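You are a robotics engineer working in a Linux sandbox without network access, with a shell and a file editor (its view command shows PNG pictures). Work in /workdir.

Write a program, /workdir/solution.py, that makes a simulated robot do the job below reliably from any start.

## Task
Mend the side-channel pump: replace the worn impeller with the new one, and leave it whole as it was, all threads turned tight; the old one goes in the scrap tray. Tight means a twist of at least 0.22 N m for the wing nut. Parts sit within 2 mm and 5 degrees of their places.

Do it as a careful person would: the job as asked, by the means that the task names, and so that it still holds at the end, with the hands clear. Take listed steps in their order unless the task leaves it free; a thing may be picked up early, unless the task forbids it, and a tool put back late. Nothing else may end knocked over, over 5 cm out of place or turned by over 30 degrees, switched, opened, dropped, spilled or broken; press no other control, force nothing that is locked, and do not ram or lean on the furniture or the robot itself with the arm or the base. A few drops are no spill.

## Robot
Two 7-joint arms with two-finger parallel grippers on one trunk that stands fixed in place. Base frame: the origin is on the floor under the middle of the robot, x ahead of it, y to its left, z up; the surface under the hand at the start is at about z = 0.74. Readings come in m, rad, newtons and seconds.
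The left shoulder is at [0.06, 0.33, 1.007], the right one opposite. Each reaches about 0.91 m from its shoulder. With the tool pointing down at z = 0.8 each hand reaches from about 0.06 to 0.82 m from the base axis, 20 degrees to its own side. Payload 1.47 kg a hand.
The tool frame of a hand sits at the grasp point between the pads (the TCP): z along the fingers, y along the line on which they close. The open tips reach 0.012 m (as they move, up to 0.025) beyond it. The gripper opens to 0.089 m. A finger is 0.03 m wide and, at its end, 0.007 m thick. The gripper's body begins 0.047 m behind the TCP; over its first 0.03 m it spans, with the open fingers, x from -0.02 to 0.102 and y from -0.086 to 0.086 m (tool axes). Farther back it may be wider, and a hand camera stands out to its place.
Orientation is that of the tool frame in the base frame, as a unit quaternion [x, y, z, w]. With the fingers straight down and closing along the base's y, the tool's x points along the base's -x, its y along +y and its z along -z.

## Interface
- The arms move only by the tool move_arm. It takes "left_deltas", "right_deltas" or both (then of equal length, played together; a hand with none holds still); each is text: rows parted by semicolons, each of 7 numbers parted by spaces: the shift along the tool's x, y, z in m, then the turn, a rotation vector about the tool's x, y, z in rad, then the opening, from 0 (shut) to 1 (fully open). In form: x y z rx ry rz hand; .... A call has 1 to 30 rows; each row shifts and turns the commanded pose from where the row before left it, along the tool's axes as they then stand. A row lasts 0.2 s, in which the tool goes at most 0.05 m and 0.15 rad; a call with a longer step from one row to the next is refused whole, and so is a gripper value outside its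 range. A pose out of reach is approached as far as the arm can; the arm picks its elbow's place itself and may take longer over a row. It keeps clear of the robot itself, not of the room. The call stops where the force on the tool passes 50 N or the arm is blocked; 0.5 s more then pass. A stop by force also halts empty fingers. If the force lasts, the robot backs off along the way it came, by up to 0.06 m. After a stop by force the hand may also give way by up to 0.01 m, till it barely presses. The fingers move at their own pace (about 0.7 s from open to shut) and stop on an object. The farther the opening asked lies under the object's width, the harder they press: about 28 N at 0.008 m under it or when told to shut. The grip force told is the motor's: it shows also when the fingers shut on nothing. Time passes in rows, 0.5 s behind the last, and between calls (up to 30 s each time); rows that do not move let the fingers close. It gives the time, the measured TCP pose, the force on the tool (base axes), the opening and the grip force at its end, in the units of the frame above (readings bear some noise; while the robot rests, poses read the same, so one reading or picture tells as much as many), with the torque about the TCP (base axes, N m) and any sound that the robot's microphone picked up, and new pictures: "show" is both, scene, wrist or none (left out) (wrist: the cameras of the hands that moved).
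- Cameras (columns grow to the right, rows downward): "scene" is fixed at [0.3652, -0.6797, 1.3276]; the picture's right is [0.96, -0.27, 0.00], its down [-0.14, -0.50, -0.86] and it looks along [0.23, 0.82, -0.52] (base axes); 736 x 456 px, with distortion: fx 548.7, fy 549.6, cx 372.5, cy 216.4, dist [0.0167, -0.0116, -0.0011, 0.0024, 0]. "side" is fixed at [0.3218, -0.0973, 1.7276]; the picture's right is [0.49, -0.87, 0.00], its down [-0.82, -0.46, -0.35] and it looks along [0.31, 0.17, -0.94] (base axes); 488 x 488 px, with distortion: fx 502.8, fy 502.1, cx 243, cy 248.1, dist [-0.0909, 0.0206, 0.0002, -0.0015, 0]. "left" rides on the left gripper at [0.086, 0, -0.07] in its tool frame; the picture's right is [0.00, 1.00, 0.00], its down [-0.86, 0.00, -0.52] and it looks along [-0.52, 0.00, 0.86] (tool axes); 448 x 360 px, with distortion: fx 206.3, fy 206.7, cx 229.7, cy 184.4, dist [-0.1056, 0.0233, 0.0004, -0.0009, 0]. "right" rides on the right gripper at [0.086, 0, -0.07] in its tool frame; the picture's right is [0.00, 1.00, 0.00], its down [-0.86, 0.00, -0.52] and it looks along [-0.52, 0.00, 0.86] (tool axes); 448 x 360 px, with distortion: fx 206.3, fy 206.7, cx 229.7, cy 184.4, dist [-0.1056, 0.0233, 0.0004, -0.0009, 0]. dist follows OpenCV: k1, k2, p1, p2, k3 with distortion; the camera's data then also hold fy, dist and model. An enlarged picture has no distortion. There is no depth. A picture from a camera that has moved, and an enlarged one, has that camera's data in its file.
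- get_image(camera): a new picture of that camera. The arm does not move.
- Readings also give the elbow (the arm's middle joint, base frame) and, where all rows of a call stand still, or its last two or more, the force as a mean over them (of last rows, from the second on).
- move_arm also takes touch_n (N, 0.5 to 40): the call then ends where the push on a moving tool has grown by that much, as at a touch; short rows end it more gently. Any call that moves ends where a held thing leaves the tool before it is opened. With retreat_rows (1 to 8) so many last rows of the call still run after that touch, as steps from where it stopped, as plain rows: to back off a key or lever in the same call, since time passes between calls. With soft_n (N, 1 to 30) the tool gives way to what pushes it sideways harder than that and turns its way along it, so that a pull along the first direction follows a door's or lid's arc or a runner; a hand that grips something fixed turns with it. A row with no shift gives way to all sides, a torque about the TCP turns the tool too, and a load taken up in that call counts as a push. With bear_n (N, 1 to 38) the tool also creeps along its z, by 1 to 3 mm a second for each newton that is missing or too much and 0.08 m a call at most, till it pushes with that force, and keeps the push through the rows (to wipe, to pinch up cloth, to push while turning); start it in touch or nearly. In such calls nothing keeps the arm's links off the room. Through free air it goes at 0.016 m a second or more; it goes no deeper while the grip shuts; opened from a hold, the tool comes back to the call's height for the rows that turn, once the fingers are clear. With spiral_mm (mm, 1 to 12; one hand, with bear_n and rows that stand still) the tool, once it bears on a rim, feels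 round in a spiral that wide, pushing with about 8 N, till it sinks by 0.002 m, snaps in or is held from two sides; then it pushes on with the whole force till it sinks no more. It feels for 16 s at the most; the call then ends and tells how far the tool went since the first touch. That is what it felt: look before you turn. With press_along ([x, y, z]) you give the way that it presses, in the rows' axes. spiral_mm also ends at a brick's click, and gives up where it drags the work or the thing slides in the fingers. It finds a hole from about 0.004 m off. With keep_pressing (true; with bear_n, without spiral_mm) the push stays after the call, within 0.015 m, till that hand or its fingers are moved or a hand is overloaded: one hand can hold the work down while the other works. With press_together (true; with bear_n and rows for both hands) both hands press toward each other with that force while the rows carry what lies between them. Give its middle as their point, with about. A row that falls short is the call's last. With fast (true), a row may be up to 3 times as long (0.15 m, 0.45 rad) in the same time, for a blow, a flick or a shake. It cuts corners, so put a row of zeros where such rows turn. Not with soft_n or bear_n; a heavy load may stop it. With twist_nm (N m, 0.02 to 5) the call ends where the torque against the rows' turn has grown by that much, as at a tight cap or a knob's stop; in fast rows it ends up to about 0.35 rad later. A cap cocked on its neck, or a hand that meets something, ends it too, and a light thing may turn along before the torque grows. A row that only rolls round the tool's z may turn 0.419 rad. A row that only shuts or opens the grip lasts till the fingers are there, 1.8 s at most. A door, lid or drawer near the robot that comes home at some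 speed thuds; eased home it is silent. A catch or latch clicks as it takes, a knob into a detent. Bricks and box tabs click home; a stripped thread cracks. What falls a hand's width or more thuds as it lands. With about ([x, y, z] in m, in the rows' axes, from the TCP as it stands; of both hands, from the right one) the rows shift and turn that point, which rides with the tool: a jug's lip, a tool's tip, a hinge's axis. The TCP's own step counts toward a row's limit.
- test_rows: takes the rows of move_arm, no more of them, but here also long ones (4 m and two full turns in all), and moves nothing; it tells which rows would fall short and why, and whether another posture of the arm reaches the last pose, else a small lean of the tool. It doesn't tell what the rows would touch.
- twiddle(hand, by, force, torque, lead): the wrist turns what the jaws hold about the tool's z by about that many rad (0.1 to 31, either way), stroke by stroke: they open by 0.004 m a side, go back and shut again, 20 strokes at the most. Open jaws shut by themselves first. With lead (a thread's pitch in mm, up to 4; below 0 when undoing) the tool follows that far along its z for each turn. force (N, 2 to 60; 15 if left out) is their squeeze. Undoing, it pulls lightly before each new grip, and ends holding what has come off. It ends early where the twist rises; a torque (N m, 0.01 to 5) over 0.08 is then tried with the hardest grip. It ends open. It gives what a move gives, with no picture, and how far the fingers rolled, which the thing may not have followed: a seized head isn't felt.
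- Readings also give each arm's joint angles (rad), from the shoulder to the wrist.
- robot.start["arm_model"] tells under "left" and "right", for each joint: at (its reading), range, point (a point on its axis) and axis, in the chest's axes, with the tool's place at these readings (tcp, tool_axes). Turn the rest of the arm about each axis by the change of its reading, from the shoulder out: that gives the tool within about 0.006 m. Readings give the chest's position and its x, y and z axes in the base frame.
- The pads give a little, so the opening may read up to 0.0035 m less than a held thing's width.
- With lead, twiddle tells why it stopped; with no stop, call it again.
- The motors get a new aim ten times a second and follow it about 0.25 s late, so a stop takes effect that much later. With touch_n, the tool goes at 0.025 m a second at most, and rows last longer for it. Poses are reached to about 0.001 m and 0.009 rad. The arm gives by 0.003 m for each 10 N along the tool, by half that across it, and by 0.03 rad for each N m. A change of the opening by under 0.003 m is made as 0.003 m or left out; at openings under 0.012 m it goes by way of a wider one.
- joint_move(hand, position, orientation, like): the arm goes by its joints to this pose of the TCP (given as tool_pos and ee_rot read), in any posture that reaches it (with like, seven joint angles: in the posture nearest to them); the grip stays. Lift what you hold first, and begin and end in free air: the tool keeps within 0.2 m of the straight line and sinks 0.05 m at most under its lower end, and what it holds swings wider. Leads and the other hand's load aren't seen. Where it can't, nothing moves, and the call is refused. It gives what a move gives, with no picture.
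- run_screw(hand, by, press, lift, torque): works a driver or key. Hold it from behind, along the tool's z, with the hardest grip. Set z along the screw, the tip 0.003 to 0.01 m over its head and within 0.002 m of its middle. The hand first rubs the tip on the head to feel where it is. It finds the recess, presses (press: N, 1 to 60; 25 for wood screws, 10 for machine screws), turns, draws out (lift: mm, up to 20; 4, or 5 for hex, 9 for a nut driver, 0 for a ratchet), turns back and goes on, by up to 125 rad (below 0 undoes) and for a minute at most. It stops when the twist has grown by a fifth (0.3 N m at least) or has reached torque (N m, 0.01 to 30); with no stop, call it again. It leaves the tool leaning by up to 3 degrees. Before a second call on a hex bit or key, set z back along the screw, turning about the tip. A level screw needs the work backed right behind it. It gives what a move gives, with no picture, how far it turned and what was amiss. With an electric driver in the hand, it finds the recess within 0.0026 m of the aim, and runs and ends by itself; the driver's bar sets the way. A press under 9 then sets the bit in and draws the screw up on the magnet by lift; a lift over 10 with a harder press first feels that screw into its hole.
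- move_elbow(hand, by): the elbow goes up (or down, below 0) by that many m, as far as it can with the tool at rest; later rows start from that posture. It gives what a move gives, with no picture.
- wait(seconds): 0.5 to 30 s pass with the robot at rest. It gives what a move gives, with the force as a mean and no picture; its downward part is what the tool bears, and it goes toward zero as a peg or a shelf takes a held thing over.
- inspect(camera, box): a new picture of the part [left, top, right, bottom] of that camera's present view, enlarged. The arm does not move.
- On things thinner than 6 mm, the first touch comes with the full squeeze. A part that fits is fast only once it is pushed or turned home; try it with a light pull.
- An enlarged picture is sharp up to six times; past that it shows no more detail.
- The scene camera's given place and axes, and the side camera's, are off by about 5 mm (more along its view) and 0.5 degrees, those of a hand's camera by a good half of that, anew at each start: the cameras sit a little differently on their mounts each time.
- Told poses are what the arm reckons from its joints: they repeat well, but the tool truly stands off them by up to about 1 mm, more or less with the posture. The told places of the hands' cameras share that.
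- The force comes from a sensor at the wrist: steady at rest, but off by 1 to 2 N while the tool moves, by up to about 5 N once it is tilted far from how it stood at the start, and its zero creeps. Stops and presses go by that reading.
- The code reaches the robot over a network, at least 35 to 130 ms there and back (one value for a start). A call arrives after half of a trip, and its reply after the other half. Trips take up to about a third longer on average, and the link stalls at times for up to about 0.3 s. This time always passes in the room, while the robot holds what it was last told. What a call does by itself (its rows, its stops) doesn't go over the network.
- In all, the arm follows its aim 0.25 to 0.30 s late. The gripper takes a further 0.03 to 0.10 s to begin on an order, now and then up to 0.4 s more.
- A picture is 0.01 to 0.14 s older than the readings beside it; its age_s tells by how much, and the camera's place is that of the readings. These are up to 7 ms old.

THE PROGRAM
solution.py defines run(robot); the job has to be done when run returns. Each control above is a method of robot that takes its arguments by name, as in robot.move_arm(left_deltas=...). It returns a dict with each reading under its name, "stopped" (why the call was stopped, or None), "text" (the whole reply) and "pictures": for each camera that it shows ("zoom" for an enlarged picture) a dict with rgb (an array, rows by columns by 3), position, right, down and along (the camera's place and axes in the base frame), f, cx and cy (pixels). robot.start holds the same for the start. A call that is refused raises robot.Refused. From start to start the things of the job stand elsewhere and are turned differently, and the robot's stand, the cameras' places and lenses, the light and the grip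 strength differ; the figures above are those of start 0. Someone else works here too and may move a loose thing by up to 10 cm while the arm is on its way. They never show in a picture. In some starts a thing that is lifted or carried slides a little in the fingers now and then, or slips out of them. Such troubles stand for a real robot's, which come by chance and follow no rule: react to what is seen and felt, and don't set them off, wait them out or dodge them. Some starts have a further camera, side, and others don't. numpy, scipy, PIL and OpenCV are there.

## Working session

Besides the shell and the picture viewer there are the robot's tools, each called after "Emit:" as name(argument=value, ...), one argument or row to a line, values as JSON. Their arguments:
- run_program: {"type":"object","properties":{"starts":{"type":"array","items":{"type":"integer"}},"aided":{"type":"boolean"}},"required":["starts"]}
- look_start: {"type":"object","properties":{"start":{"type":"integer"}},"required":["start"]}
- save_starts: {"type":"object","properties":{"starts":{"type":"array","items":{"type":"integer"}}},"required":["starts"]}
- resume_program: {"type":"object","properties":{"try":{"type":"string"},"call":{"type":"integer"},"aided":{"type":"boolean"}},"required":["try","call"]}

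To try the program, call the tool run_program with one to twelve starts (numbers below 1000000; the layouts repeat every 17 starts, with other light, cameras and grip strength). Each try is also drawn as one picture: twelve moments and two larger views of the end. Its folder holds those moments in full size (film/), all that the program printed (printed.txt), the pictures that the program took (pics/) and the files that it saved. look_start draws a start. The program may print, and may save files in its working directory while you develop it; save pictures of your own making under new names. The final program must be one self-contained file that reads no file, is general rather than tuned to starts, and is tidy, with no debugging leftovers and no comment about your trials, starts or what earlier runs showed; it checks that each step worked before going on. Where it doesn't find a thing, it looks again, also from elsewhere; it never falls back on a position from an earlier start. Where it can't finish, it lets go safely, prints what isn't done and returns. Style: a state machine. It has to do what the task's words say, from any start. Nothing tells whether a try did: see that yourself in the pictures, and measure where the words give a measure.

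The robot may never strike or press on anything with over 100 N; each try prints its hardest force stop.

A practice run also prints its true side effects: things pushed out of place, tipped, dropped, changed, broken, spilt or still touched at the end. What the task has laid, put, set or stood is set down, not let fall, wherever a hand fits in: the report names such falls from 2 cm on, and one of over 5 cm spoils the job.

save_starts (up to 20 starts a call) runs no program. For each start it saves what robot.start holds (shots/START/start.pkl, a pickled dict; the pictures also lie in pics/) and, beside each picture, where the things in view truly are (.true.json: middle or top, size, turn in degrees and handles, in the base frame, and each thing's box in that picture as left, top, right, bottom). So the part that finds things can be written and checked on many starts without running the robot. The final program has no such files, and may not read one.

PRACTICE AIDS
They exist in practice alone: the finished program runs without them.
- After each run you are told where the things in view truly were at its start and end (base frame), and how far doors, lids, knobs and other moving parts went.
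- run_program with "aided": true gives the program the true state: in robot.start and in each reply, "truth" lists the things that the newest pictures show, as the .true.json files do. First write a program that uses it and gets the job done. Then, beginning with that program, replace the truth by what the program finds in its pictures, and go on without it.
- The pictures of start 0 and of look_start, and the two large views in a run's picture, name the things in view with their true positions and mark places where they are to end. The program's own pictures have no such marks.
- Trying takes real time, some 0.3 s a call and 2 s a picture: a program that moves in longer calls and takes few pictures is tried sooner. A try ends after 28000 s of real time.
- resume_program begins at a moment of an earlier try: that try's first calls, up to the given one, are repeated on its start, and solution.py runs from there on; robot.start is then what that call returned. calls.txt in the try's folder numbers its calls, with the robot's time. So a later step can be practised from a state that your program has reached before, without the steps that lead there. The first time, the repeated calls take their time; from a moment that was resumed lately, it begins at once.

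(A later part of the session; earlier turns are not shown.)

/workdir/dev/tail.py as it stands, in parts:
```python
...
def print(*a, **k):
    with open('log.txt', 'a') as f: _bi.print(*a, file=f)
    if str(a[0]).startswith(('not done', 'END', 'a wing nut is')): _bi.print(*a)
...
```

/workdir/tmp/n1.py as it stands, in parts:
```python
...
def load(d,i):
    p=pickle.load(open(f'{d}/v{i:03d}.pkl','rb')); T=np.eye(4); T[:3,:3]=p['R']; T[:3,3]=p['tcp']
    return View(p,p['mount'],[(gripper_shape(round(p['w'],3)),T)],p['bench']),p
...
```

```bash
cd /workdir && sed -n 860,1290p solution.py
```

```text
    def turns(self, at):
        """The pose at all the turns about the vertical that look different."""
        middle = pose(apply(at, self.shape.middle) if tilt(at) > 4 * DEG else at[:3, 3])
        return [middle @ level(yaw=yaw) @ inverse(middle) @ at
                for yaw in np.arange(0, (2 * math.pi if tilt(at) > 4 * DEG else self.period) - 1e-6, 6 * DEG)]

    def tumbles(self, place, floor):
        """Poses over a place, all round, in which the thing may have come to lie on a floor."""
        poses = []
        for angle, roll in itertools.product(self.tilts, np.arange(6) * self.period / 6):
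            lying = pose(turn=(angle * DEG, 0, 0)) @ level(yaw=roll) @ pose(-self.shape.middle)
            middle = (*place[:2], floor - self.shape.lowest(lying))
            poses += [level(middle, yaw * DEG) @ lying for yaw in range(0, 360, 12)]
        return poses

    def seen_at(self, at):
        """Note a pose, as the one of its look-alikes that is turned least from the last."""
        if self.at is not None:
            alikes = [at @ level(yaw=yaw) for yaw in np.arange(0, 2 * math.pi - 1e-6, self.period)]
            at = min(alikes, key=lambda alike: np.linalg.norm(turn_between(self.at, alike)))
        self.at = at

    def in_line(self, at):
        """Whether a pose is on the axis of the thing's seat in the pump."""
        return self.seat is not None and apart(at, self.seat) < 3 * MM and tilt(at) < 4 * DEG


class Part(Thing):
    """A part of the pump. Its foot meets a stud or the shaft at the height `entry`; `tilts` are
    the angles by which it may lie tipped after a fall; at `most_pitch` the wrist of a hand that
    sets it up again is still clear of the bench.
    """

    def __init__(self, *thing, grips, entry, tilts, most_pitch):
        super().__init__(*thing)
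        self.grips, self.entry, self.tilts, self.most_pitch = grips, BENCH + entry * MM, tilts, most_pitch * DEG

    def seated(self):
        return self.in_line(self.at) and abs(self.at[2, 3] - self.seat[2, 3]) < 2.5 * MM

    def in_place(self):
        """Whether the part is seated and turned as its seat is, give or take some vanes."""
        return self.seated() and abs(wrapped(heading(self.at) - heading(self.seat), VANE_STEP)) < 3.5 * DEG

    def below(self, at):
        """Where to look first for the part, once it has left the fingers at this pose."""
        return level((*at[:2, 3], self.seat[2, 3] if self.in_line(at) else BENCH), heading(at))


# ---------------------------------------------------------------- finding, taking and putting down

REST = np.array((0.58, 0.48))
LOOKOUT_Z = BENCH + 0.23
LOOKOUTS = np.array([(0.56, 0.10), (0.46, -0.05), (0.46, 0.32), (0.62, 0.32), (0.46, -0.25), (0.62, -0.22)])
PUMP_TILES = [(x, y, 0.04) for x in (-0.04, 0.04) for y in (-0.07, 0, 0.07)]
PUMP_FLOORS = BENCH + np.array([7, 33, 59]) * MM


class Bench:
    """The two hands and the things they work on."""

    def __init__(self, robot):
        self.hands = [Hand(robot, "left"), Hand(robot, "right")]
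        self.worker = self.chosen = self.hands[0]
        orange, grey = ((0.80, -0.92), (0.25, 0.40)), ((0.25, 0.03), (0.15, 0.18))
        self.pump = Thing("pump", CLOSED_PUMP, 360, *orange)
        self.tray = Thing("scrap tray", TRAY_SHAPE, 180, (1.30, -0.07), (0.50, 0.25))
        lid = dict(entry=STUD_TOP, tilts=(6, 18, 32, 48, 130, 160, 178), most_pitch=80)
        self.cover = Part("cover", COVER_SHAPE, 180, *orange, grips=COVER_GRIPS, **lid)
        self.plate = Part("port plate", PLATE_SHAPE, 180, *grey, grips=PLATE_GRIPS, **lid)
        wheel = dict(grips=IMPELLER_GRIPS, entry=SHAFT_TOP, tilts=(10, 35, 60, 90, 143, 175), most_pitch=72)
        self.worn = Part("worn impeller", IMPELLER_SHAPE, 60, (0.46, -0.18), (0.20, 0.22), **wheel)
        self.new = Part("new impeller", IMPELLER_SHAPE, 60, (0.46, -0.83), (0.20, 0.38), **wheel)
        self.nuts = [Part("wing nut", NUT_SHAPE, 180, *grey, grips=NUT_GRIPS, entry=STUD_TOP,
                          tilts=(10, 35, 62, 90, 119, 150, 178), most_pitch=68) for _ in STUDS]
        self.nuts[0].twin, self.nuts[1].twin = self.nuts[::-1]
        self.things = [self.pump, self.tray, self.cover, self.plate, self.worn, self.new, *self.nuts]
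        self.overviews = []
        self.misses = []

    # ---- sharing the work

    @staticmethod
    def rest(hand):
        """Move a hand out of the way, to its own side."""
        place = REST * (1, hand.sign)
        if np.linalg.norm(hand.tool[:2, 3] - place) > 0.02:
            hand.travel(hand.over(place, LOOKOUT_Z, hand.easy_wind()))
        if hand.contorted():
            hand.take_posture(hand.tool)

    def hand_for(self, place, z=TRAVEL_Z):
        """The hand for a place: the worker at the pump, else the chosen one if it reaches, else the nearer."""
        if self.pump.at is not None and np.linalg.norm(self.pump.at[:2, 3] - place[:2]) < 0.1:
            return self.worker
        if self.chosen.serves(place, z):
            return self.chosen
        return min(self.hands, key=lambda hand: np.linalg.norm(hand.shoulder[:2] - place[:2]))

    def use(self, hand):
        for other in self.hands:
            if other is not hand or (hand.contorted() and not hand.part):
                self.rest(other)
        return hand

    # ---- what lies where

    def others(self, thing):
        return [other for other in self.things if other is not thing and other.at is not None]

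    def scenery(self, thing):
        return [(other.shape, other.at) for other in self.others(thing)]

    def in_tray(self, at):
        return self.tray.at is not None and (abs((inverse(self.tray.at) @ at)[:2, 3]) < (0.056, 0.066)).all()

    def at_pump(self, part, at):
        """Whether a pose puts a part on the pump or close by it."""
        return part.shape.gap(at, self.pump.shape, self.pump.at) < 0.01

    # ---- finding

    def hover(self, place, z=TRAVEL_Z, wind=None):
        """Bring an empty, open hand over a place, rolled as little as it takes to see well."""
        hand = self.use(self.hand_for(place, z))
        if wind is None:
            wind = EASY_WIND if hand.wound() < math.pi else 2 * math.pi - EASY_WIND
        hand.travel(hand.over(place, z, wind), FULL_OPENING)
        return hand

    def close_views(self, thing, near):
        """Close pictures of a pose, one at a time, first from the side on which the least is in the way."""
        middle = apply(near, thing.shape.middle)
        z = max(TRAVEL_Z, middle[2] + 1.3 * thing.shape.radius)
        hand = self.hand_for(middle, z)

        def bother(wind):
            tool = hand.over(middle, z, wind)
            seen = in_sight(apply(near, thing.shape.core), (tool @ hand.camera)[:3, 3], self.scenery(thing))
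            return abs(wind - hand.wound()) + 2 * self.strain(hand, tool) - 20 * seen.mean()

        for wind in sorted(np.array([35, 125, 235, 325]) * DEG, key=bother):
            yield self.hover(middle, z, wind).look(middle, thing.shape.radius + 0.015)

    def grounded(self, thing, at, eye):
        """The pose, slid along the line of sight onto the bench or the tray's floor; None if the
        thing has to be resting on something else.
        """
        floor = BENCH + (4 * MM if thing is not self.tray and self.in_tray(at) else 0)
        if tilt(at) < 4 * DEG:
            at = level(at[:3, 3], heading(at))
        sight, drop = at[:3, 3] - eye, floor - thing.shape.lowest(at)
        at = pose(sight * drop / sight[2]) @ at
        sunk = any(thing.shape.gap(at, *other) < -3 * MM for other in self.scenery(thing))
        return at if abs(drop) < (3 * MM if sunk else 0.012) else None

    def laid(self, thing, at, eye):
        """The pose of a fallen thing: on the bench if it is near that, and on a side unless it is propped up."""
        shape = thing.shape
        lying, resting = (self.grounded(thing, each, eye) for each in (at, shape.resting(at)))
        if lying is None or resting is None:
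            return at if lying is None else lying
        propped = (apply(lying, shape.middle)[2] > apply(resting, shape.middle)[2] + 3 * MM
                   or any(shape.gap(lying, *other) < 3 * MM for other in self.scenery(thing)))
        return lying if propped else resting

    def sight(self, thing, near):
        """Look closely for a thing near a pose. Note its pose and tell True if it is there."""
        shape, views = thing.shape, self.close_views(thing, near)
        view = next(views)
        at = view.recognise(thing, near, 0.02, LOOSE, [max(BENCH, shape.lowest(near))])
        if view.likeness(thing, at) < GOOD_MATCH:
            return False
        standing = self.grounded(thing, at, view.eye) if tilt(at) < 4 * DEG else None
        if standing is not None:
            at = fit([view], shape, standing, STANDING)
        elif not thing.in_line(at):
            second = next(views)
            poses = at, second.best_fit(shape, [at], 0.012, LOOSE)
            likeness = view.likeness(thing, poses[0]), second.likeness(thing, poses[1])
            if sum(likeness) < GOOD_MATCH + SURE_MATCH:
                return False
            at = poses[np.argmax(likeness)]
            middle = crossing((view, second), [apply(each, shape.middle) for each in poses])
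            at = self.laid(thing, pose(middle - apply(at, shape.middle)) @ at, (view.eye + second.eye) / 2)
        thing.seen_at(at)
        return True

    def overlook(self, place):
        """Take a wide picture from high over a place; returns the hand that took it."""
        hand = self.hover(place, LOOKOUT_Z)
        self.overviews.append(hand.look())
        return hand

    def may_lie(self, thing, view, place):
        """Whether a place is on the bench, within reach, and not a drawing on the leaflet behind the pump."""
        if place[0] < 0.25 or all(hand.lean_needed(hand.over(place, LOOKOUT_Z)) > 35 * DEG for hand in self.hands):
            return False
        if self.pump.at is None or place[0] < self.pump.at[0, 3] + 0.07:
            return True
        around = ring(thing.shape.radius + 0.008, 0, sides=32) + (*place[:2], BENCH)
        return view.bare_share(around[in_sight(around, view.eye, view.screens + self.scenery(thing))]) > 0.5

    def patches(self, thing):
        """Places in the last wide picture that have the thing's colour and aren't on other, larger things."""
        view = self.overviews[-1]
        screens = view.screens + [(shape, at) for shape, at in self.scenery(thing) if shape is not NUT_SHAPE]
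        places = (view.on_plane(pixel, BENCH + thing.shape.middle[2]) for pixel in view.patches(thing))
        return itertools.islice((place for place in places if self.may_lie(thing, view, place)
                                 and in_sight(place[None], view.eye, screens)[0]), 5)

    def spots(self, thing, hand, places, floors=(BENCH,)):
        """The poses at which the thing seems to lie round these places, the likeliest first."""
        found = []
        for place in places:
            view = hand.look(place, thing.shape.radius + 0.03)
            foot = view.on_plane(view.project(place)[0], floors[0] + thing.shape.middle[2])
            at = view.recognise(thing, level((*foot[:2], floors[0])), 0.04, STANDING, floors)
            if self.may_lie(thing, view, at[:3, 3]):
                found.append((view.likeness(thing, at), at))
                if found[-1][0] > SURE_MATCH:
                    break
        return [at for likeness, at in sorted(found, key=lambda pair: -pair[0]) if likeness > POOR_MATCH]

    def search(self, thing, start):
        """Poses at which the thing may lie: round a start, on the pump, and from one lookout after the other."""
        hand = self.overlook(np.array([min(start[0], 0.62), start[1]]))
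        yield from self.spots(thing, hand, self.patches(thing))
        if thing.tilts and thing.at is not None:
            tiles = sorted(apply(self.pump.at, PUMP_TILES), key=lambda tile: np.linalg.norm(tile - start))
            for wind in (35 * DEG, 215 * DEG):
                yield from self.spots(thing, self.hover(self.pump.at[:3, 3], BENCH + 0.18, wind), tiles, PUMP_FLOORS)
        for place in sorted(LOOKOUTS, key=lambda place: np.linalg.norm(place - start[:2])):
            hand = self.overlook(place)
            yield from self.spots(thing, hand, self.patches(thing))

    def locate(self, thing):
        """Find a thing: where it was last, or else round about."""
        if thing.at is not None and self.sight(thing, thing.at):
            return
        start = self.worker.tool if thing.at is None else thing.at
        for at in self.search(thing, start[:3, 3]):
            try:
                if self.sight(thing, at):
                    return
            except Trouble as trouble:
                print(f"trouble: {trouble}")
        raise Trouble(f"the {thing.name} wasn't found")

    @staticmethod
    def measure_in_hand(hand):
        """See how the held part lies in the fingers."""
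        part = hand.part
        view = hand.look(apply(hand.tool @ hand.held, part.shape.middle), part.shape.radius + 0.004)
        tool = hand.tool
        at = fit([view], part.shape, tool @ hand.held, IN_JAWS, tool)
        if view.match(part.shape, at) < SURE_MATCH:
            swings = [tool @ nudged(hand.held, np.array([0, 0, slide * MM, 0, swing * DEG, spin * DEG]))
                      for slide in (0, 5) for swing in range(-24, 25, 8) for spin in (-10, 0, 10)]
            fits = [fit([view], part.shape, swing, IN_JAWS, tool) for swing in view.sweep(part.shape, swings, 0.01)]
            at = max([at, *fits], key=lambda at: view.match(part.shape, at))
        if part.shape is IMPELLER_SHAPE:
            at = max((at, at @ level(yaw=VANE_STEP)), key=lambda at: view.match(BORE_SHAPE, at))
        if view.match(part.shape, at) < POOR_MATCH:
            return False
        hand.held = inverse(tool) @ at
        return True

    # ---- taking

    def gaps(self, tool, opening, part):
        """How near the gripper comes to the things other than the part."""
        gripper = gripper_shape(round(opening, 3))
        return np.array([gripper.gap(tool, *other) for other in self.scenery(part)])

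    @staticmethod
    def strain(hand, tool):
        """How far a pose is from the easy ones, which keep the camera on the robot's side."""
        wind = hand.wind(tool)
        if not LEAST_WIND < wind < MOST_WIND:
            return 1000.0
        return abs(min(wind, 2 * math.pi - wind) - EASY_WIND)

    def best_grip(self, hand, part, goal):
        """The grip, and the play of the open jaws, that suit how the part lies and where it is to go."""

        def effort(grip, play):
            tool = part.at @ grip.tool
            if slant(tool) > MOST_SLANT:
                return math.inf
            misses = sum(apart(tool, miss) < 0.015 and np.linalg.norm(turn_between(tool, miss)) < 0.4
                         for miss in self.misses)
            return (grip.detour + 1.5 * slant(tool) + 8 * hand.lean_needed(tool) + 5 * misses - 80 * play
                    + self.strain(hand, tool) + 0.15 * abs(hand.wind(tool) - hand.wound())
                    + (0 if goal is None else min(self.strain(hand, goal @ grip.tool), 4)))

        def risk(grip, play):
            tool = part.at @ grip.tool
            sunk = min(0, gripper_shape(round(grip.width, 3)).lowest(tool) - BENCH + 1.5 * MM,
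                       *self.gaps(tool, grip.width, part))
            near = np.maximum(0, 7 * MM - self.gaps(tool, grip.width + play, part))
            return (0.2 * near @ near + 2 * sunk ** 2) / MM ** 2

        options = itertools.product([*part.grips, *pinches(part.shape, part.at)], (0.020, 0.010))
        best, least = None, 500
        for cost, option in sorted(((effort(*option), option) for option in options), key=lambda pair: pair[0]):
            if cost < least and cost + risk(*option) < least:
                best, least = option, cost + risk(*option)
        if best is None:
            raise Trouble(f"the {part.name} can't be gripped as it lies")
        return best

    def take(self, hand, part, goal=None):
        """Grip a part that has just been seen, and lift it. Tell whether it is held squarely."""
        grip, play = self.best_grip(self.use(hand), part, goal)
        tool = part.at @ grip.tool
        self.misses.append(tool)
        tool = lifted(hand.leant_out(tool), 0.015 * hand.lean_needed(tool))
        before = hand.aloft(tool @ pose((0, 0, min(-0.02, (TRAVEL_Z - tool[2, 3]) / tool[2, 2]))))
        hand.travel(before, grip.width + play)
        if hand.move(tool, 0.005, touch_n=6) and hand.tool[2, 3] > tool[2, 3] + 3 * MM:
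            hand.move(before)
            raise Trouble(f"the fingers met something on their way to the {part.name}")
        hand.set_jaws(0.0)
        if abs(hand.opening - grip.width) > grip.slack:
            hand.set_jaws(grip.width + play)
            hand.move(before)
            raise Trouble(f"the fingers didn't close on the {part.name}")
        hand.part, hand.held = part, inverse(hand.tool) @ part.at
        hand.held[1, 3] = inverse(grip.tool)[1, 3]
        self.lift_off(hand)
        self.misses.clear()
        return not grip.detour and hand.askew() < 5 * DEG

    def lift_off(self, hand):
        """If the held part is at the pump, draw it up, clear of the studs or the shaft."""
        part = hand.part
        if not self.at_pump(part, hand.tool @ hand.held):
            return
        way = hand.tool[:3, 2] / hand.tool[2, 2] if slant(hand.tool) > 20 * DEG else UP
        for _ in range(4):
            rise = max(0.0, part.entry + 4 * MM - hand.lowest(hand.tool))
            if not hand.move(hand.leant_out(pose(rise * way) @ hand.tool), 0.005, touch_n=15):
                return
            hand.shift(np.array([*np.clip(0.2 * MM * hand.force[:2], -MM, MM), -MM]))
        hand.release()
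        raise Trouble(f"the {part.name} sticks")

    # ---- putting down

    def free_spots(self, hand, hands):
        """Bare pieces of bench that suit the held part and that these hands reach, from the pump outward."""
        part = hand.part
        room = max(0.03, float(np.linalg.norm(part.shape.corners[:, :2], axis=1).max())) + 0.028
        spots = np.array([(x, y, BENCH) for x in np.arange(0.33, self.pump.at[0, 3], 0.015)
                          for y in np.arange(-0.3, 0.5, 0.015)])
        for shape, at in self.scenery(part):
            spots = spots[shape.clearance(apply(inverse(at), spots + 0.005 * UP)) > room]
        disc = np.vstack([ring(share * (room - 0.005), 0, sides=16) for share in (0.2, 0.5, 0.75, 1)])
        tried = []
        for spot in sorted(spots, key=lambda spot: np.linalg.norm(spot - self.pump.at[:3, 3] + (0.05, 0, 0))):
            tool = hand.standing(spot)
            if (all(other.serves(spot, TRAVEL_Z + 0.08) for other in hands) and hand.reaches(tool)
                    and all(np.linalg.norm(spot - other) > room for other in tried)
                    and self.gaps(tool, hand.opening + 0.02, part).min() > 0.012
                    and any(view.bare_share(spot + disc) == 1 for view in self.overviews)):
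                tried.append(spot)
                yield spot

    @staticmethod
    def set_down(hand, place):
        """Lower the held part onto a place and let it go; tell False if something is in the way."""
        tool = hand.leant_out(hand.standing(place))
        tool = lifted(tool, place[2] - hand.lowest(tool))
        hand.travel(tool)
        hand.move(hand.leant_out(lifted(tool, 0.042)), 0.02)
        hand.move(lifted(tool, -0.008), 0.005, touch_n=3)
        if hand.tool[2, 3] > tool[2, 3] + 0.010:
            return False
        hand.release()
        return True

    def park(self, hand, taker=None):
        """Put the held part down on a free piece of the bench, where another hand may take it over."""
        spots = self.free_spots(hand, [hand, taker or hand])
        if not any(self.set_down(hand, spot) for spot in itertools.islice(spots, 4)):
            raise Trouble(f"the {hand.part.name} couldn't be put down")

    def bring(self, part, hand, goal=None):
        """Get a part that has just been seen squarely into this hand, by way of the bench if need be."""
        self.chosen = hand
        for _ in range(5):
            holder = self.hand_for(part.at[:3, 3])
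            if self.take(holder, part, goal if holder is hand else None) and holder is hand:
                return
            self.park(holder, hand)
            self.locate(part)
        raise Trouble(f"the {part.name} can't be got squarely into the {hand.side} hand")


# ---------------------------------------------------------------- the job

TIGHT = 0.42          # N m, well over the 0.22 N m that is asked
RAMP = 0.7            # N m for each rad that a nut is turned on once it bears on the cover
FREE_RUN = 5.7 * MM   # how far a nut that has just taken can be run down without meeting the cover
NUT_OPENING = 0.047   # lets the wings pass between the pads
HUB_GRIP, WING_GRIP = (2.5 * MM, 17 * MM), (13 * MM, 4 * MM)   # height of the tips, width in the jaws
UNDO, SCREW_ON = -1, 1
TRIES = 12


class State(enum.Enum):
    """The steps of the job, in their order."""
    SURVEY = "find the pump, the tray and the new impeller"
    CALIBRATE = "measure the pump and the hand's camera"
    UNDO_NUTS = "take the wing nuts off"
    LIFT_COVER = "take the cover off"
    LIFT_PLATE = "take the port plate off"
    SCRAP_WORN = "put the worn impeller in the scrap tray"
    FIT_NEW = "put the new impeller on the shaft"
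    FIT_PLATE = "put the port plate back"
    FIT_COVER = "put the cover back"
    RUN_NUTS_ON = "screw the wing nuts on"
    TIGHTEN = "tighten the wing nuts"
    DONE = "done"


class Repair:
    """The state machine. A state ends in the next one, or raises Trouble and is entered again;
    each one starts from what it sees, so that it picks up after a slip or a moved thing.
    """
```

```bash
cd /workdir && sed -n 1290,1690p solution.py
```

```text
    """

    def __init__(self, robot):
        self.faults = Trouble, robot.Refused, ValueError, cv2.error
        self.bench = Bench(robot)
        self.state = State.SURVEY
        self.nuts_left = []

    @property
    def hand(self):
        return self.bench.worker

    def run(self):
        troubles = 0
        while self.state is not State.DONE and troubles < TRIES:
            self.bench.chosen = self.hand
            try:
                following = getattr(self, self.state.name.lower())()
                if following is not self.state:
                    print(f"done: {self.state.value}")
                self.state, troubles = following, 0
            except self.faults as trouble:
                print(f"trouble: {trouble}")
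                troubles += 1
                self.empty_hands()
        for hand in self.bench.hands:
            self.attempt(self.bench.rest, hand)
        if self.state is not State.DONE:
            steps = list(State)
            print("not done:", "; ".join(step.value for step in steps[steps.index(self.state):-1]))

    def attempt(self, action, *arguments, **options):
        try:
            action(*arguments, **options)
        except self.faults as trouble:
            print(f"trouble: {trouble}")

    def empty_hands(self):
        """Put down what is held, and loosen the fingers."""
        for hand in self.bench.hands:
            if hand.part:
                self.attempt(self.bench.lift_off, hand)
            if hand.part:
                self.attempt(self.bench.park, hand)
            if hand.part:
                self.attempt(hand.move, lifted(hand.tool, BENCH - hand.tool[2, 3]), 0.01, touch_n=4)
            if hand.part:
                hand.let_go()
            if hand.jaws == 0:
                self.attempt(hand.set_jaws, max(NUT_OPENING, hand.opening + 0.015))

    def with_each_nut(self, action, state, following):
        """Deal with one more nut; go on to the following state after the last."""
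        self.nuts_left = self.nuts_left or list(self.bench.nuts)
        action(self.nuts_left[0])
        self.nuts_left.pop(0)
        return state if self.nuts_left else following

    # ---- the states

    def survey(self):
        bench = self.bench
        left, right = bench.hands
        self.attempt(right.take_posture, right.over(REST * (1, -1), LOOKOUT_Z))
        left.take_posture(left.over(LOOKOUTS[0], LOOKOUT_Z))
        for place in LOOKOUTS[:3]:
            hand = bench.overlook(place)
            for thing in (bench.pump, bench.new, bench.tray):
                if thing.at is None:
                    thing.at = next(iter(bench.spots(thing, hand, bench.patches(thing))), None)
        bench.locate(bench.pump)
        bench.worker = min(bench.hands, key=lambda hand: np.linalg.norm(hand.shoulder - bench.pump.at[:3, 3]))
        return State.CALIBRATE

    def calibrate(self):
        """Fit the camera's mount to pictures of the pump from all round, then place the seats."""
        bench, pump = self.bench, self.bench.pump
        middle = apply(pump.at, CLOSED_PUMP.middle)
        views = [bench.hover(middle, TRAVEL_Z + rise, wind * DEG).look(middle, 0.075)
                 for rise, wind in ((0.07, 35), (0, 35), (0, 125), (0, 215), (0.07, 215), (0, 305))]
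        mount, at = fit_mount(views, CLOSED_PUMP, pump.at)
        if np.median([view.match(CLOSED_PUMP, at) for view in views]) < GOOD_MATCH:
            bench.locate(pump)
            raise Trouble("the pictures of the pump don't agree")
        self.hand.mount = mount
        pump.at, pump.shape = level((*at[:2, 3], BENCH), heading(at)), OPEN_PUMP
        for part, z in ((bench.cover, COVER_Z), (bench.plate, PLATE_Z), (bench.worn, IMPELLER_Z)):
            part.at = part.seat = lifted(pump.at, z * MM)
        for nut, y in zip(bench.nuts, STUDS):
            nut.at = pump.at @ level((0, y * MM, NUT_Z * MM))
        return State.UNDO_NUTS

    def undo_nuts(self):
        return self.with_each_nut(self.take_nut_off, State.UNDO_NUTS, State.LIFT_COVER)

    def lift_cover(self):
        self.bench.locate(self.bench.cover)
        self.put_aside(self.bench.cover)
        return State.LIFT_PLATE

    def lift_plate(self):
        self.bench.locate(self.bench.plate)
        self.put_aside(self.bench.plate)
        return State.SCRAP_WORN

    def scrap_worn(self):
        bench, worn, tray = self.bench, self.bench.worn, self.bench.tray
        if tray.at is None:
            bench.locate(tray)
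        hand = bench.chosen = bench.hand_for(tray.at[:3, 3])
        bench.locate(worn)
        if not bench.in_tray(worn.at):
            bench.bring(worn, hand)
            self.lay_in_tray(hand)
            bench.locate(worn)
            bench.locate(tray)
        if not bench.in_tray(worn.at):
            raise Trouble("the worn impeller isn't in the tray")
        return State.FIT_NEW

    def fit_new(self):
        if self.bench.new.seat is None:
            self.measure_shaft()
        self.put_in(self.bench.new)
        return State.FIT_PLATE

    def fit_plate(self):
        self.put_in(self.bench.plate)
        return State.FIT_COVER

    def fit_cover(self):
        self.put_in(self.bench.cover)
        return State.RUN_NUTS_ON

    def run_nuts_on(self):
        return self.with_each_nut(self.run_nut_on, State.RUN_NUTS_ON, State.TIGHTEN)

    def tighten(self):
        return self.with_each_nut(self.tighten_nut, State.TIGHTEN, State.DONE)

    # ---- cover, plate and impellers

    def put_aside(self, part):
        """Put a part that has just been seen on the bench, unless it stands there already."""
        bench = self.bench
        if part.at[2, 3] > BENCH + MM or tilt(part.at) > 4 * DEG or bench.at_pump(part, part.at):
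            hand = bench.hand_for(part.at[:3, 3])
            bench.take(hand, part)
            bench.park(hand, self.hand)

    def lay_in_tray(self, hand):
        """Look at the tray past the held part, and set that down in its middle."""
        bench, tray = self.bench, self.bench.tray
        middle = apply(tray.at, TRAY_SHAPE.middle)
        hand.travel(hand.over(middle, BENCH + 0.17, hand.easy_wind()))
        view = hand.look(middle, 0.19, past_part=True)
        guesses = [pose((x, y, 0)) @ at for at in tray.turns(tray.at)
                   for x, y in itertools.product((-0.06, 0, 0.06), repeat=2)]
        at = view.best_fit(TRAY_SHAPE, guesses, 0.04, STANDING)
        tray.at = at if view.likeness(tray, at) > POOR_MATCH else None
        if tray.at is None or not bench.set_down(hand, tray.at[:3, 3] + 4 * MM * UP):
            tray.at = None
            raise Trouble("the tray isn't where it was")

    def measure_shaft(self):
        """See that the housing is empty, and which way the shaft's flats stand."""
        bench, pump = self.bench, self.bench.pump
        top = apply(pump.at, SHAFT_SHAPE.middle)
        view = bench.hover(top).look(top, 0.02)
        at = view.best_fit(SHAFT_SHAPE, bench.new.turns(pump.at), 0.003, STANDING)
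        if view.match(SHAFT_SHAPE, at) < GOOD_MATCH:
            raise Trouble("the bare shaft isn't seen")
        bench.new.seat = level(pump.at[:3, 3] + IMPELLER_Z * MM * UP, heading(at))

    def put_in(self, part):
        bench = self.bench
        bench.locate(part)
        if not part.in_place():
            bench.bring(part, self.hand, None if part is bench.new else part.seat)
            self.insert(part)
            bench.locate(part)
        if not part.in_place():
            raise Trouble(f"the {part.name} doesn't sit in its place")

    def line_up(self, seat, height):
        """Hold the part on a seat's axis, its foot at this height."""
        hand = self.hand
        hand.settle(lifted(seat, height - seat[2, 3]) @ inverse(hand.held))

    def check_hold(self):
        if not self.bench.measure_in_hand(self.hand) or self.hand.askew() > 7 * DEG:
            raise Trouble(f"the {self.hand.part.name} lies badly in the fingers")

    def insert(self, part):
        """Lower the held part over the studs or the shaft onto its seat, and let it go."""
        hand = self.hand

        def nearest_seat():
            if part is not self.bench.new:
                return part.seat
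            return min((part.seat @ level(yaw=k * part.period) for k in range(6)),
                       key=lambda seat: self.bench.strain(hand, seat @ inverse(hand.held))
                       + 0.3 * abs(hand.wind(seat @ inverse(hand.held)) - hand.wound()))

        hand.travel(nearest_seat() @ inverse(hand.held))
        for feel_round in (False, False, True):
            self.check_hold()
            self.line_up(nearest_seat(), part.entry + 3 * MM)
            if self.lower(part, feel_round):
                return hand.release()
            self.bench.lift_off(hand)
        raise Trouble(f"the {part.name} doesn't go in")

    def lower(self, part, feel_round):
        """Go down, giving way to sideways pushes; tell whether the part came to its seat."""
        hand = self.hand

        def gap():
            return (hand.tool @ hand.held)[2, 3] - part.seat[2, 3]

        unloaded = hand.force
        for push in (6, 9, 12):
            hand.move(lifted(hand.tool, -gap() - 5 * MM), 0.003, touch_n=push)
            if gap() < 2.5 * MM:
                return True
            hand.shift(np.zeros(3))
            hand.shift(np.array([*np.clip(0.25 * MM * (hand.force - unloaded)[:2], -MM, MM), 0]))
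        if feel_round:
            hand.play([hand.row()] * 3, bear_n=10, spiral_mm=3)
        return gap() < 2.5 * MM

    # ---- the wing nuts

    def see_on_stud(self, nut):
        """Look for a nut on its stud, and tell whether it is there. The first look places the stud."""
        if nut.seat is not None and not nut.in_line(nut.at):
            return False
        middle = apply(nut.at, NUT_SHAPE.middle)
        view = self.bench.hover(middle).look(middle, 0.028)
        at = view.best_fit(NUT_SHAPE, nut.turns(nut.at), 0.008, STANDING if nut.seat is None else LOOSE)
        if view.match(NUT_SHAPE, at) < GOOD_MATCH:
            return False
        if nut.seat is None:
            nut.seat = at
        if nut.in_line(at):
            nut.at = level((*nut.seat[:2, 3], at[2, 3]), heading(at))
        return nut.in_line(at)

    def wind_left(self, wind, way):
        """How far the wrist can still roll from this wind, the given way."""
        return wind - LEAST_WIND if way * self.hand.sign > 0 else MOST_WIND - wind

    def reach_for(self, nut, grip, way):
        """Bring the open fingers round a nut on its stud, rolled back for a long stroke.
        Returns the rows that take out the last error and shut them.
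        """
        hand = self.hand
        tools = [nut.at @ pointing((0, 0, grip[0] + fingertip(grip[1])), yaw) for yaw in (0, math.pi)]
        tool = max(tools, key=lambda tool: self.wind_left(hand.wind(tool), way)
                   if LEAST_WIND - 2 * DEG < hand.wind(tool) < MOST_WIND + 2 * DEG else 0)
        hand.jaws = NUT_OPENING
        hand.play([hand.row()] + hand.rows_to_roll(hand.sign * (hand.wound() - hand.wind(tool))))
        if np.linalg.norm(hand.tool[:3, 3] - tool[:3, 3]) > 0.015:
            hand.move(tool, 0.015)
        rows = hand.rows_to(tool, 0.015)
        hand.jaws = 0.0
        return rows + [hand.row()], hand.wind(tool)

    def note_turn(self, nut, angle):
        """Follow a turn of the nut in the fingers, which is positive when it is screwed on."""
        z = max(nut.seat[2, 3], nut.at[2, 3] - PITCH * angle / (2 * math.pi))
        nut.at = level((*nut.seat[:2, 3], z), heading(self.hand.tool))

    def check_grip(self, grip):
        if abs(self.hand.opening - grip[1]) > 4 * MM:
            raise Trouble("the fingers didn't close on the wing nut")

    def stroke(self, nut, grip, way):
        """Give a nut half a turn, or as much of it as the wrist can, and keep hold."""
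        hand = self.hand
        rows, wind = self.reach_for(nut, grip, way)
        angle = way * min(math.pi, self.wind_left(wind, way))
        jammed = hand.play(rows + hand.rows_to_roll(angle, PITCH * angle / (2 * math.pi)), touch_n=20)
        self.check_grip(grip)
        self.note_turn(nut, hand.sign * (wind - hand.wound()))
        if jammed:
            raise Trouble("a wing nut doesn't turn freely")

    def comes_off(self, nut):
        """Pull lightly at the nut in the fingers. If the thread holds it, ease off again."""
        hand = self.hand
        height, force = hand.tool[2, 3], min(0.5, hand.force[2])
        hand.shift(4 * MM * UP)
        if hand.tool[2, 3] > height + 1.5 * MM and hand.force[2] > force - 2.5:
            if not hand.part:
                hand.part, hand.held = nut, inverse(nut.grips[0].tool)
            return True
        hand.play([hand.row((0, 0, 4 * MM))])
        return False

    def take_if_loose(self, nut):
        """Grip a nut that sits high on its stud, and lift it unless the thread holds it."""
        self.hand.play(self.reach_for(nut, HUB_GRIP, SCREW_ON)[0])
        self.check_grip(HUB_GRIP)
        self.comes_off(nut)

    def take_nut_off(self, nut):
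        if not self.see_on_stud(nut):
            if nut.seat is None:
                raise Trouble("a wing nut isn't seen on its stud")
            self.bench.locate(nut)
        if not nut.in_line(nut.at):
            return self.put_aside(nut)
        if nut.seated():
            self.stroke(nut, WING_GRIP, UNDO)
        else:
            self.take_if_loose(nut)
        for _ in range(20):
            if self.hand.part:
                return self.bench.park(self.hand)
            self.stroke(nut, HUB_GRIP, UNDO)
            if nut.at[2, 3] > nut.entry - 2 * MM:
                self.comes_off(nut)
        raise Trouble("a wing nut doesn't come off")

    def start_thread(self, nut):
        """Set the held nut on its stud and turn it until a light pull shows that the thread took."""
        hand = self.hand
        wind = LEAST_WIND + 200 * DEG if hand.sign > 0 else MOST_WIND - 200 * DEG
        hand.travel(hand.over(nut.seat[:3, 3], wind=wind))
        for dx, dy in ((0, 0), (0, 0), (1, 0), (-1, 0), (0, 1), (0, -1)):
            self.check_hold()
            place = nut.seat[:3, 3] + (dx * MM, dy * MM, 0)
            self.line_up(hand.upright(place, wind), nut.entry + 3 * MM)
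            hand.move(lifted(hand.tool, -8 * MM), 0.0015, touch_n=3)
            foot = hand.tool @ hand.held
            turning = [foot @ level((0, 0, -PITCH * angle / (2 * math.pi)), -angle) @ inverse(hand.held)
                       for angle in np.linspace(0, 200 * DEG, 26)]
            hand.play([hand.row((0, 0, 1.2 * MM))] + hand.rows_along(turning), twist_nm=0.25)
            if not self.comes_off(nut):
                hand.let_go()
                nut.at = level(nut.seat[:3, 3] + (FREE_RUN + 0.6 * MM) * UP, heading(nut.at))
                return
        raise Trouble("a wing nut's thread doesn't take")

    def run_nut_on(self, nut):
        """Screw a nut down until it is just short of the cover."""
        hand = self.hand
        if not self.see_on_stud(nut):
            self.bench.locate(nut)
        if nut.in_line(nut.at):
            self.take_if_loose(nut)
        else:
            self.bench.bring(nut, hand)
        free_run = nut.at[2, 3] - nut.seat[2, 3] - 1.5 * MM
        if hand.part:
            self.start_thread(nut)
            free_run = FREE_RUN
        for _ in range(int(free_run / (PITCH / 2))):
            self.stroke(nut, WING_GRIP, SCREW_ON)
        hand.set_jaws(NUT_OPENING)

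    def turn_tight(self, nut):
        """Turn a nut by its wings, in ever smaller steps, until it is tight or the wrist goes no further.
        Returns the twist that the wrist feels.
        """
        hand = self.hand
        rows, wind = self.reach_for(nut, WING_GRIP, SCREW_ON)
        unloaded = hand.read("wrist_torque")[2]
        hand.play(rows)
        self.check_grip(WING_GRIP)
        twist, step = 0.0, 3 * DEG
        while twist < TIGHT and step < self.wind_left(hand.wound(), SCREW_ON) and hand.opening < 0.008:
            hand.play(hand.rows_to_roll(step, PITCH * step / (2 * math.pi), 0.15))
            twist = hand.read("wrist_torque")[2] - unloaded
            if twist > TIGHT - 0.1:
                twist = hand.twist(4) - unloaded
            step = max(4 * DEG, (TIGHT - max(0.0, twist)) / RAMP)
        self.note_turn(nut, hand.sign * (wind - hand.wound()))
        hand.set_jaws(NUT_OPENING)
        return twist

    def tighten_nut(self, nut):
        if not self.see_on_stud(nut):
            self.run_nut_on(nut)
        for _ in range(8):
            twist = self.turn_tight(nut)
            if twist >= TIGHT:
                break
        if twist < 0.75 * TIGHT:
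            raise Trouble("a wing nut doesn't get tight")
        if not (self.see_on_stud(nut) and nut.seated()):
            raise Trouble("a wing nut isn't down on the cover")
        print(f"a wing nut is tight at {twist:.2f} N m")


def run(robot):
    Repair(robot).run()
```

```bash
cd /workdir && ls shots | head -60 | tr '\n' ' '; ls -R shots/600; python -c "
import pickle
s=pickle.load(open('shots/600/start.pkl','rb'))
print(s.keys())
for k,v in s['pictures'].items(): print(k,{a:(b if a!='rgb' else b.shape) for a,b in v.items()})
"; cat shots/600/pics/*left.true.json | head -40
```

```text
0 1 10 1000 1001 1002 11 12 13 14 15 16 17 18 19 2 20 3 33 4 5 50003 50004 6 600 601 602 603 604 605 606 607 608 609 610 611 612 613 614 615 616 617 618 619 7 777777 8 9 999998 shots/600:
pics
start.pkl

shots/600/pics:
000_left.json
000_left.png
000_left.true.json
000_right.json
000_right.png
000_right.true.json
000_scene.json
000_scene.png
000_scene.true.json
000_side.json
000_side.png
000_side.true.json
dict_keys(['stopped', 'text', 'time', 'left_tool_pos', 'left_ee_rot', 'left_ft_force', 'left_wrist_torque', 'left_gripper_width', 'left_grasp_force', 'left_joint angles', 'left_elbow', 'right_tool_pos', 'right_ee_rot', 'right_ft_force', 'right_wrist_torque', 'right_gripper_width', 'right_grasp_force', 'right_joint angles', 'right_elbow', 'chest position', 'chest axes', 'pictures', 'arm_model'])
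scene {'position': array([0.3686, 0.6586, 1.3195]), 'right': array([-0.9402, -0.3407,  0.    ]), 'down': array([-0.1799,  0.4965, -0.8492]), 'along': array([ 0.2893, -0.7984, -0.528 ]), 'f': 635.2, 'cx': 372.5, 'cy': 216.4, 'fy': 636.3, 'dist': array([ 0.0167, -0.0116, -0.0011,  0.0024,  0.    ]), 'model': 'radial', 'age_s': 0.114, 'rgb': (456, 736, 3)}
right {'position': array([ 0.2775, -0.1461,  1.151 ]), 'right': array([7.e-04, 1.e+00, 4.e-04]), 'down': array([ 0.8561, -0.0009,  0.5168]), 'along': array([ 0.5168, -0.    , -0.8561]), 'f': 206.3, 'cx': 229.7, 'cy': 184.4, 'fy': 206.7, 'dist': array([-0.1056,  0.0233,  0.0004, -0.0009,  0.    ]), 'model': 'radial', 'age_s': 0.117, 'rgb': (360, 448, 3)}
left {'position': array([0.308 , 0.2428, 1.1457]), 'right': array([-7.e-04,  1.e+00, -3.e-04]), 'down': array([8.560e-01, 7.000e-04, 5.169e-01]), 'along': array([ 5.169e-01,  2.000e-04, -8.560e-01]), 'f': 206.3, 'cx': 229.7, 'cy': 184.4, 'fy': 206.7, 'dist': array([-0.1056,  0.0233,  0.0004, -0.0009,  0.    ]), 'model': 'radial', 'age_s': 0.124, 'rgb': (360, 448, 3)}
side {'position': array([0.2569, 0.0298, 1.6681]), 'right': array([ 0.0219, -0.9998,  0.    ]), 'down': array([-0.9208, -0.0202, -0.3896]), 'along': array([ 0.3895,  0.0085, -0.921 ]), 'f': 514.5, 'cx': 243.0, 'cy': 248.1, 'fy': 513.7, 'dist': array([-0.0909,  0.0206,  0.0002, -0.0015,  0.    ]), 'model': 'radial', 'age_s': 0.12, 'rgb': (488, 488, 3)}
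{"time_s": 0.0, "things": [{"name": "new impeller", "centre": [0.647, -0.033, 0.754], "size": [0.064, 0.064, 0.028], "yaw": -164.0, "tilt": 0, "foot_top_z": [0.74, 0.768], "box": [112, 203, 137, 225]}, {"name": "port plate", "centre": [0.62, 0.15, 0.793], "size": [0.148, 0.085, 0.018], "yaw": -90.0, "tilt": 0, "foot_top_z": [0.784, 0.802], "box": [159, 202, 224, 227]}, {"name": "pump cover", "centre": [0.62, 0.15, 0.808], "size": [0.148, 0.085, 0.038], "yaw": -90.0, "tilt": 0, "foot_top_z": [0.789, 0.827], "box": [157, 203, 224, 236]}, {"name": "wing nut", "centre": [0.62, 0.212, 0.818], "size": [0.039, 0.017, 0.02], "yaw": -90.0, "tilt": 0, "foot_top_z": [0.808, 0.828], "box": [208, 222, 226, 231]}, {"name": "wing nut", "centre": [0.62, 0.088, 0.818], "size": [0.039, 0.017, 0.02], "yaw": -90.0, "tilt": 0, "foot_top_z": [0.808, 0.828], "box": [152, 220, 169, 231]}, {"name": "worn impeller", "centre": [0.62, 0.15, 0.784], "size": [0.064, 0.064, 0.028], "yaw": -90.0, "tilt": 0, "foot_top_z": [0.77, 0.798]}, {"name": "scrap tray", "top": [0.64, -0.2, 0.744], "size": [0.128, 0.108], "yaw": 90.0}, {"name": "scrap tray", "centre": [0.64, -0.2, 0.757], "size": [0.14, 0.12, 0.035], "yaw": -90.0, "tilt": 0, "foot_top_z": [0.74, 0.775], "box": [25, 190, 98, 236]}]}# Notes (dev)
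```

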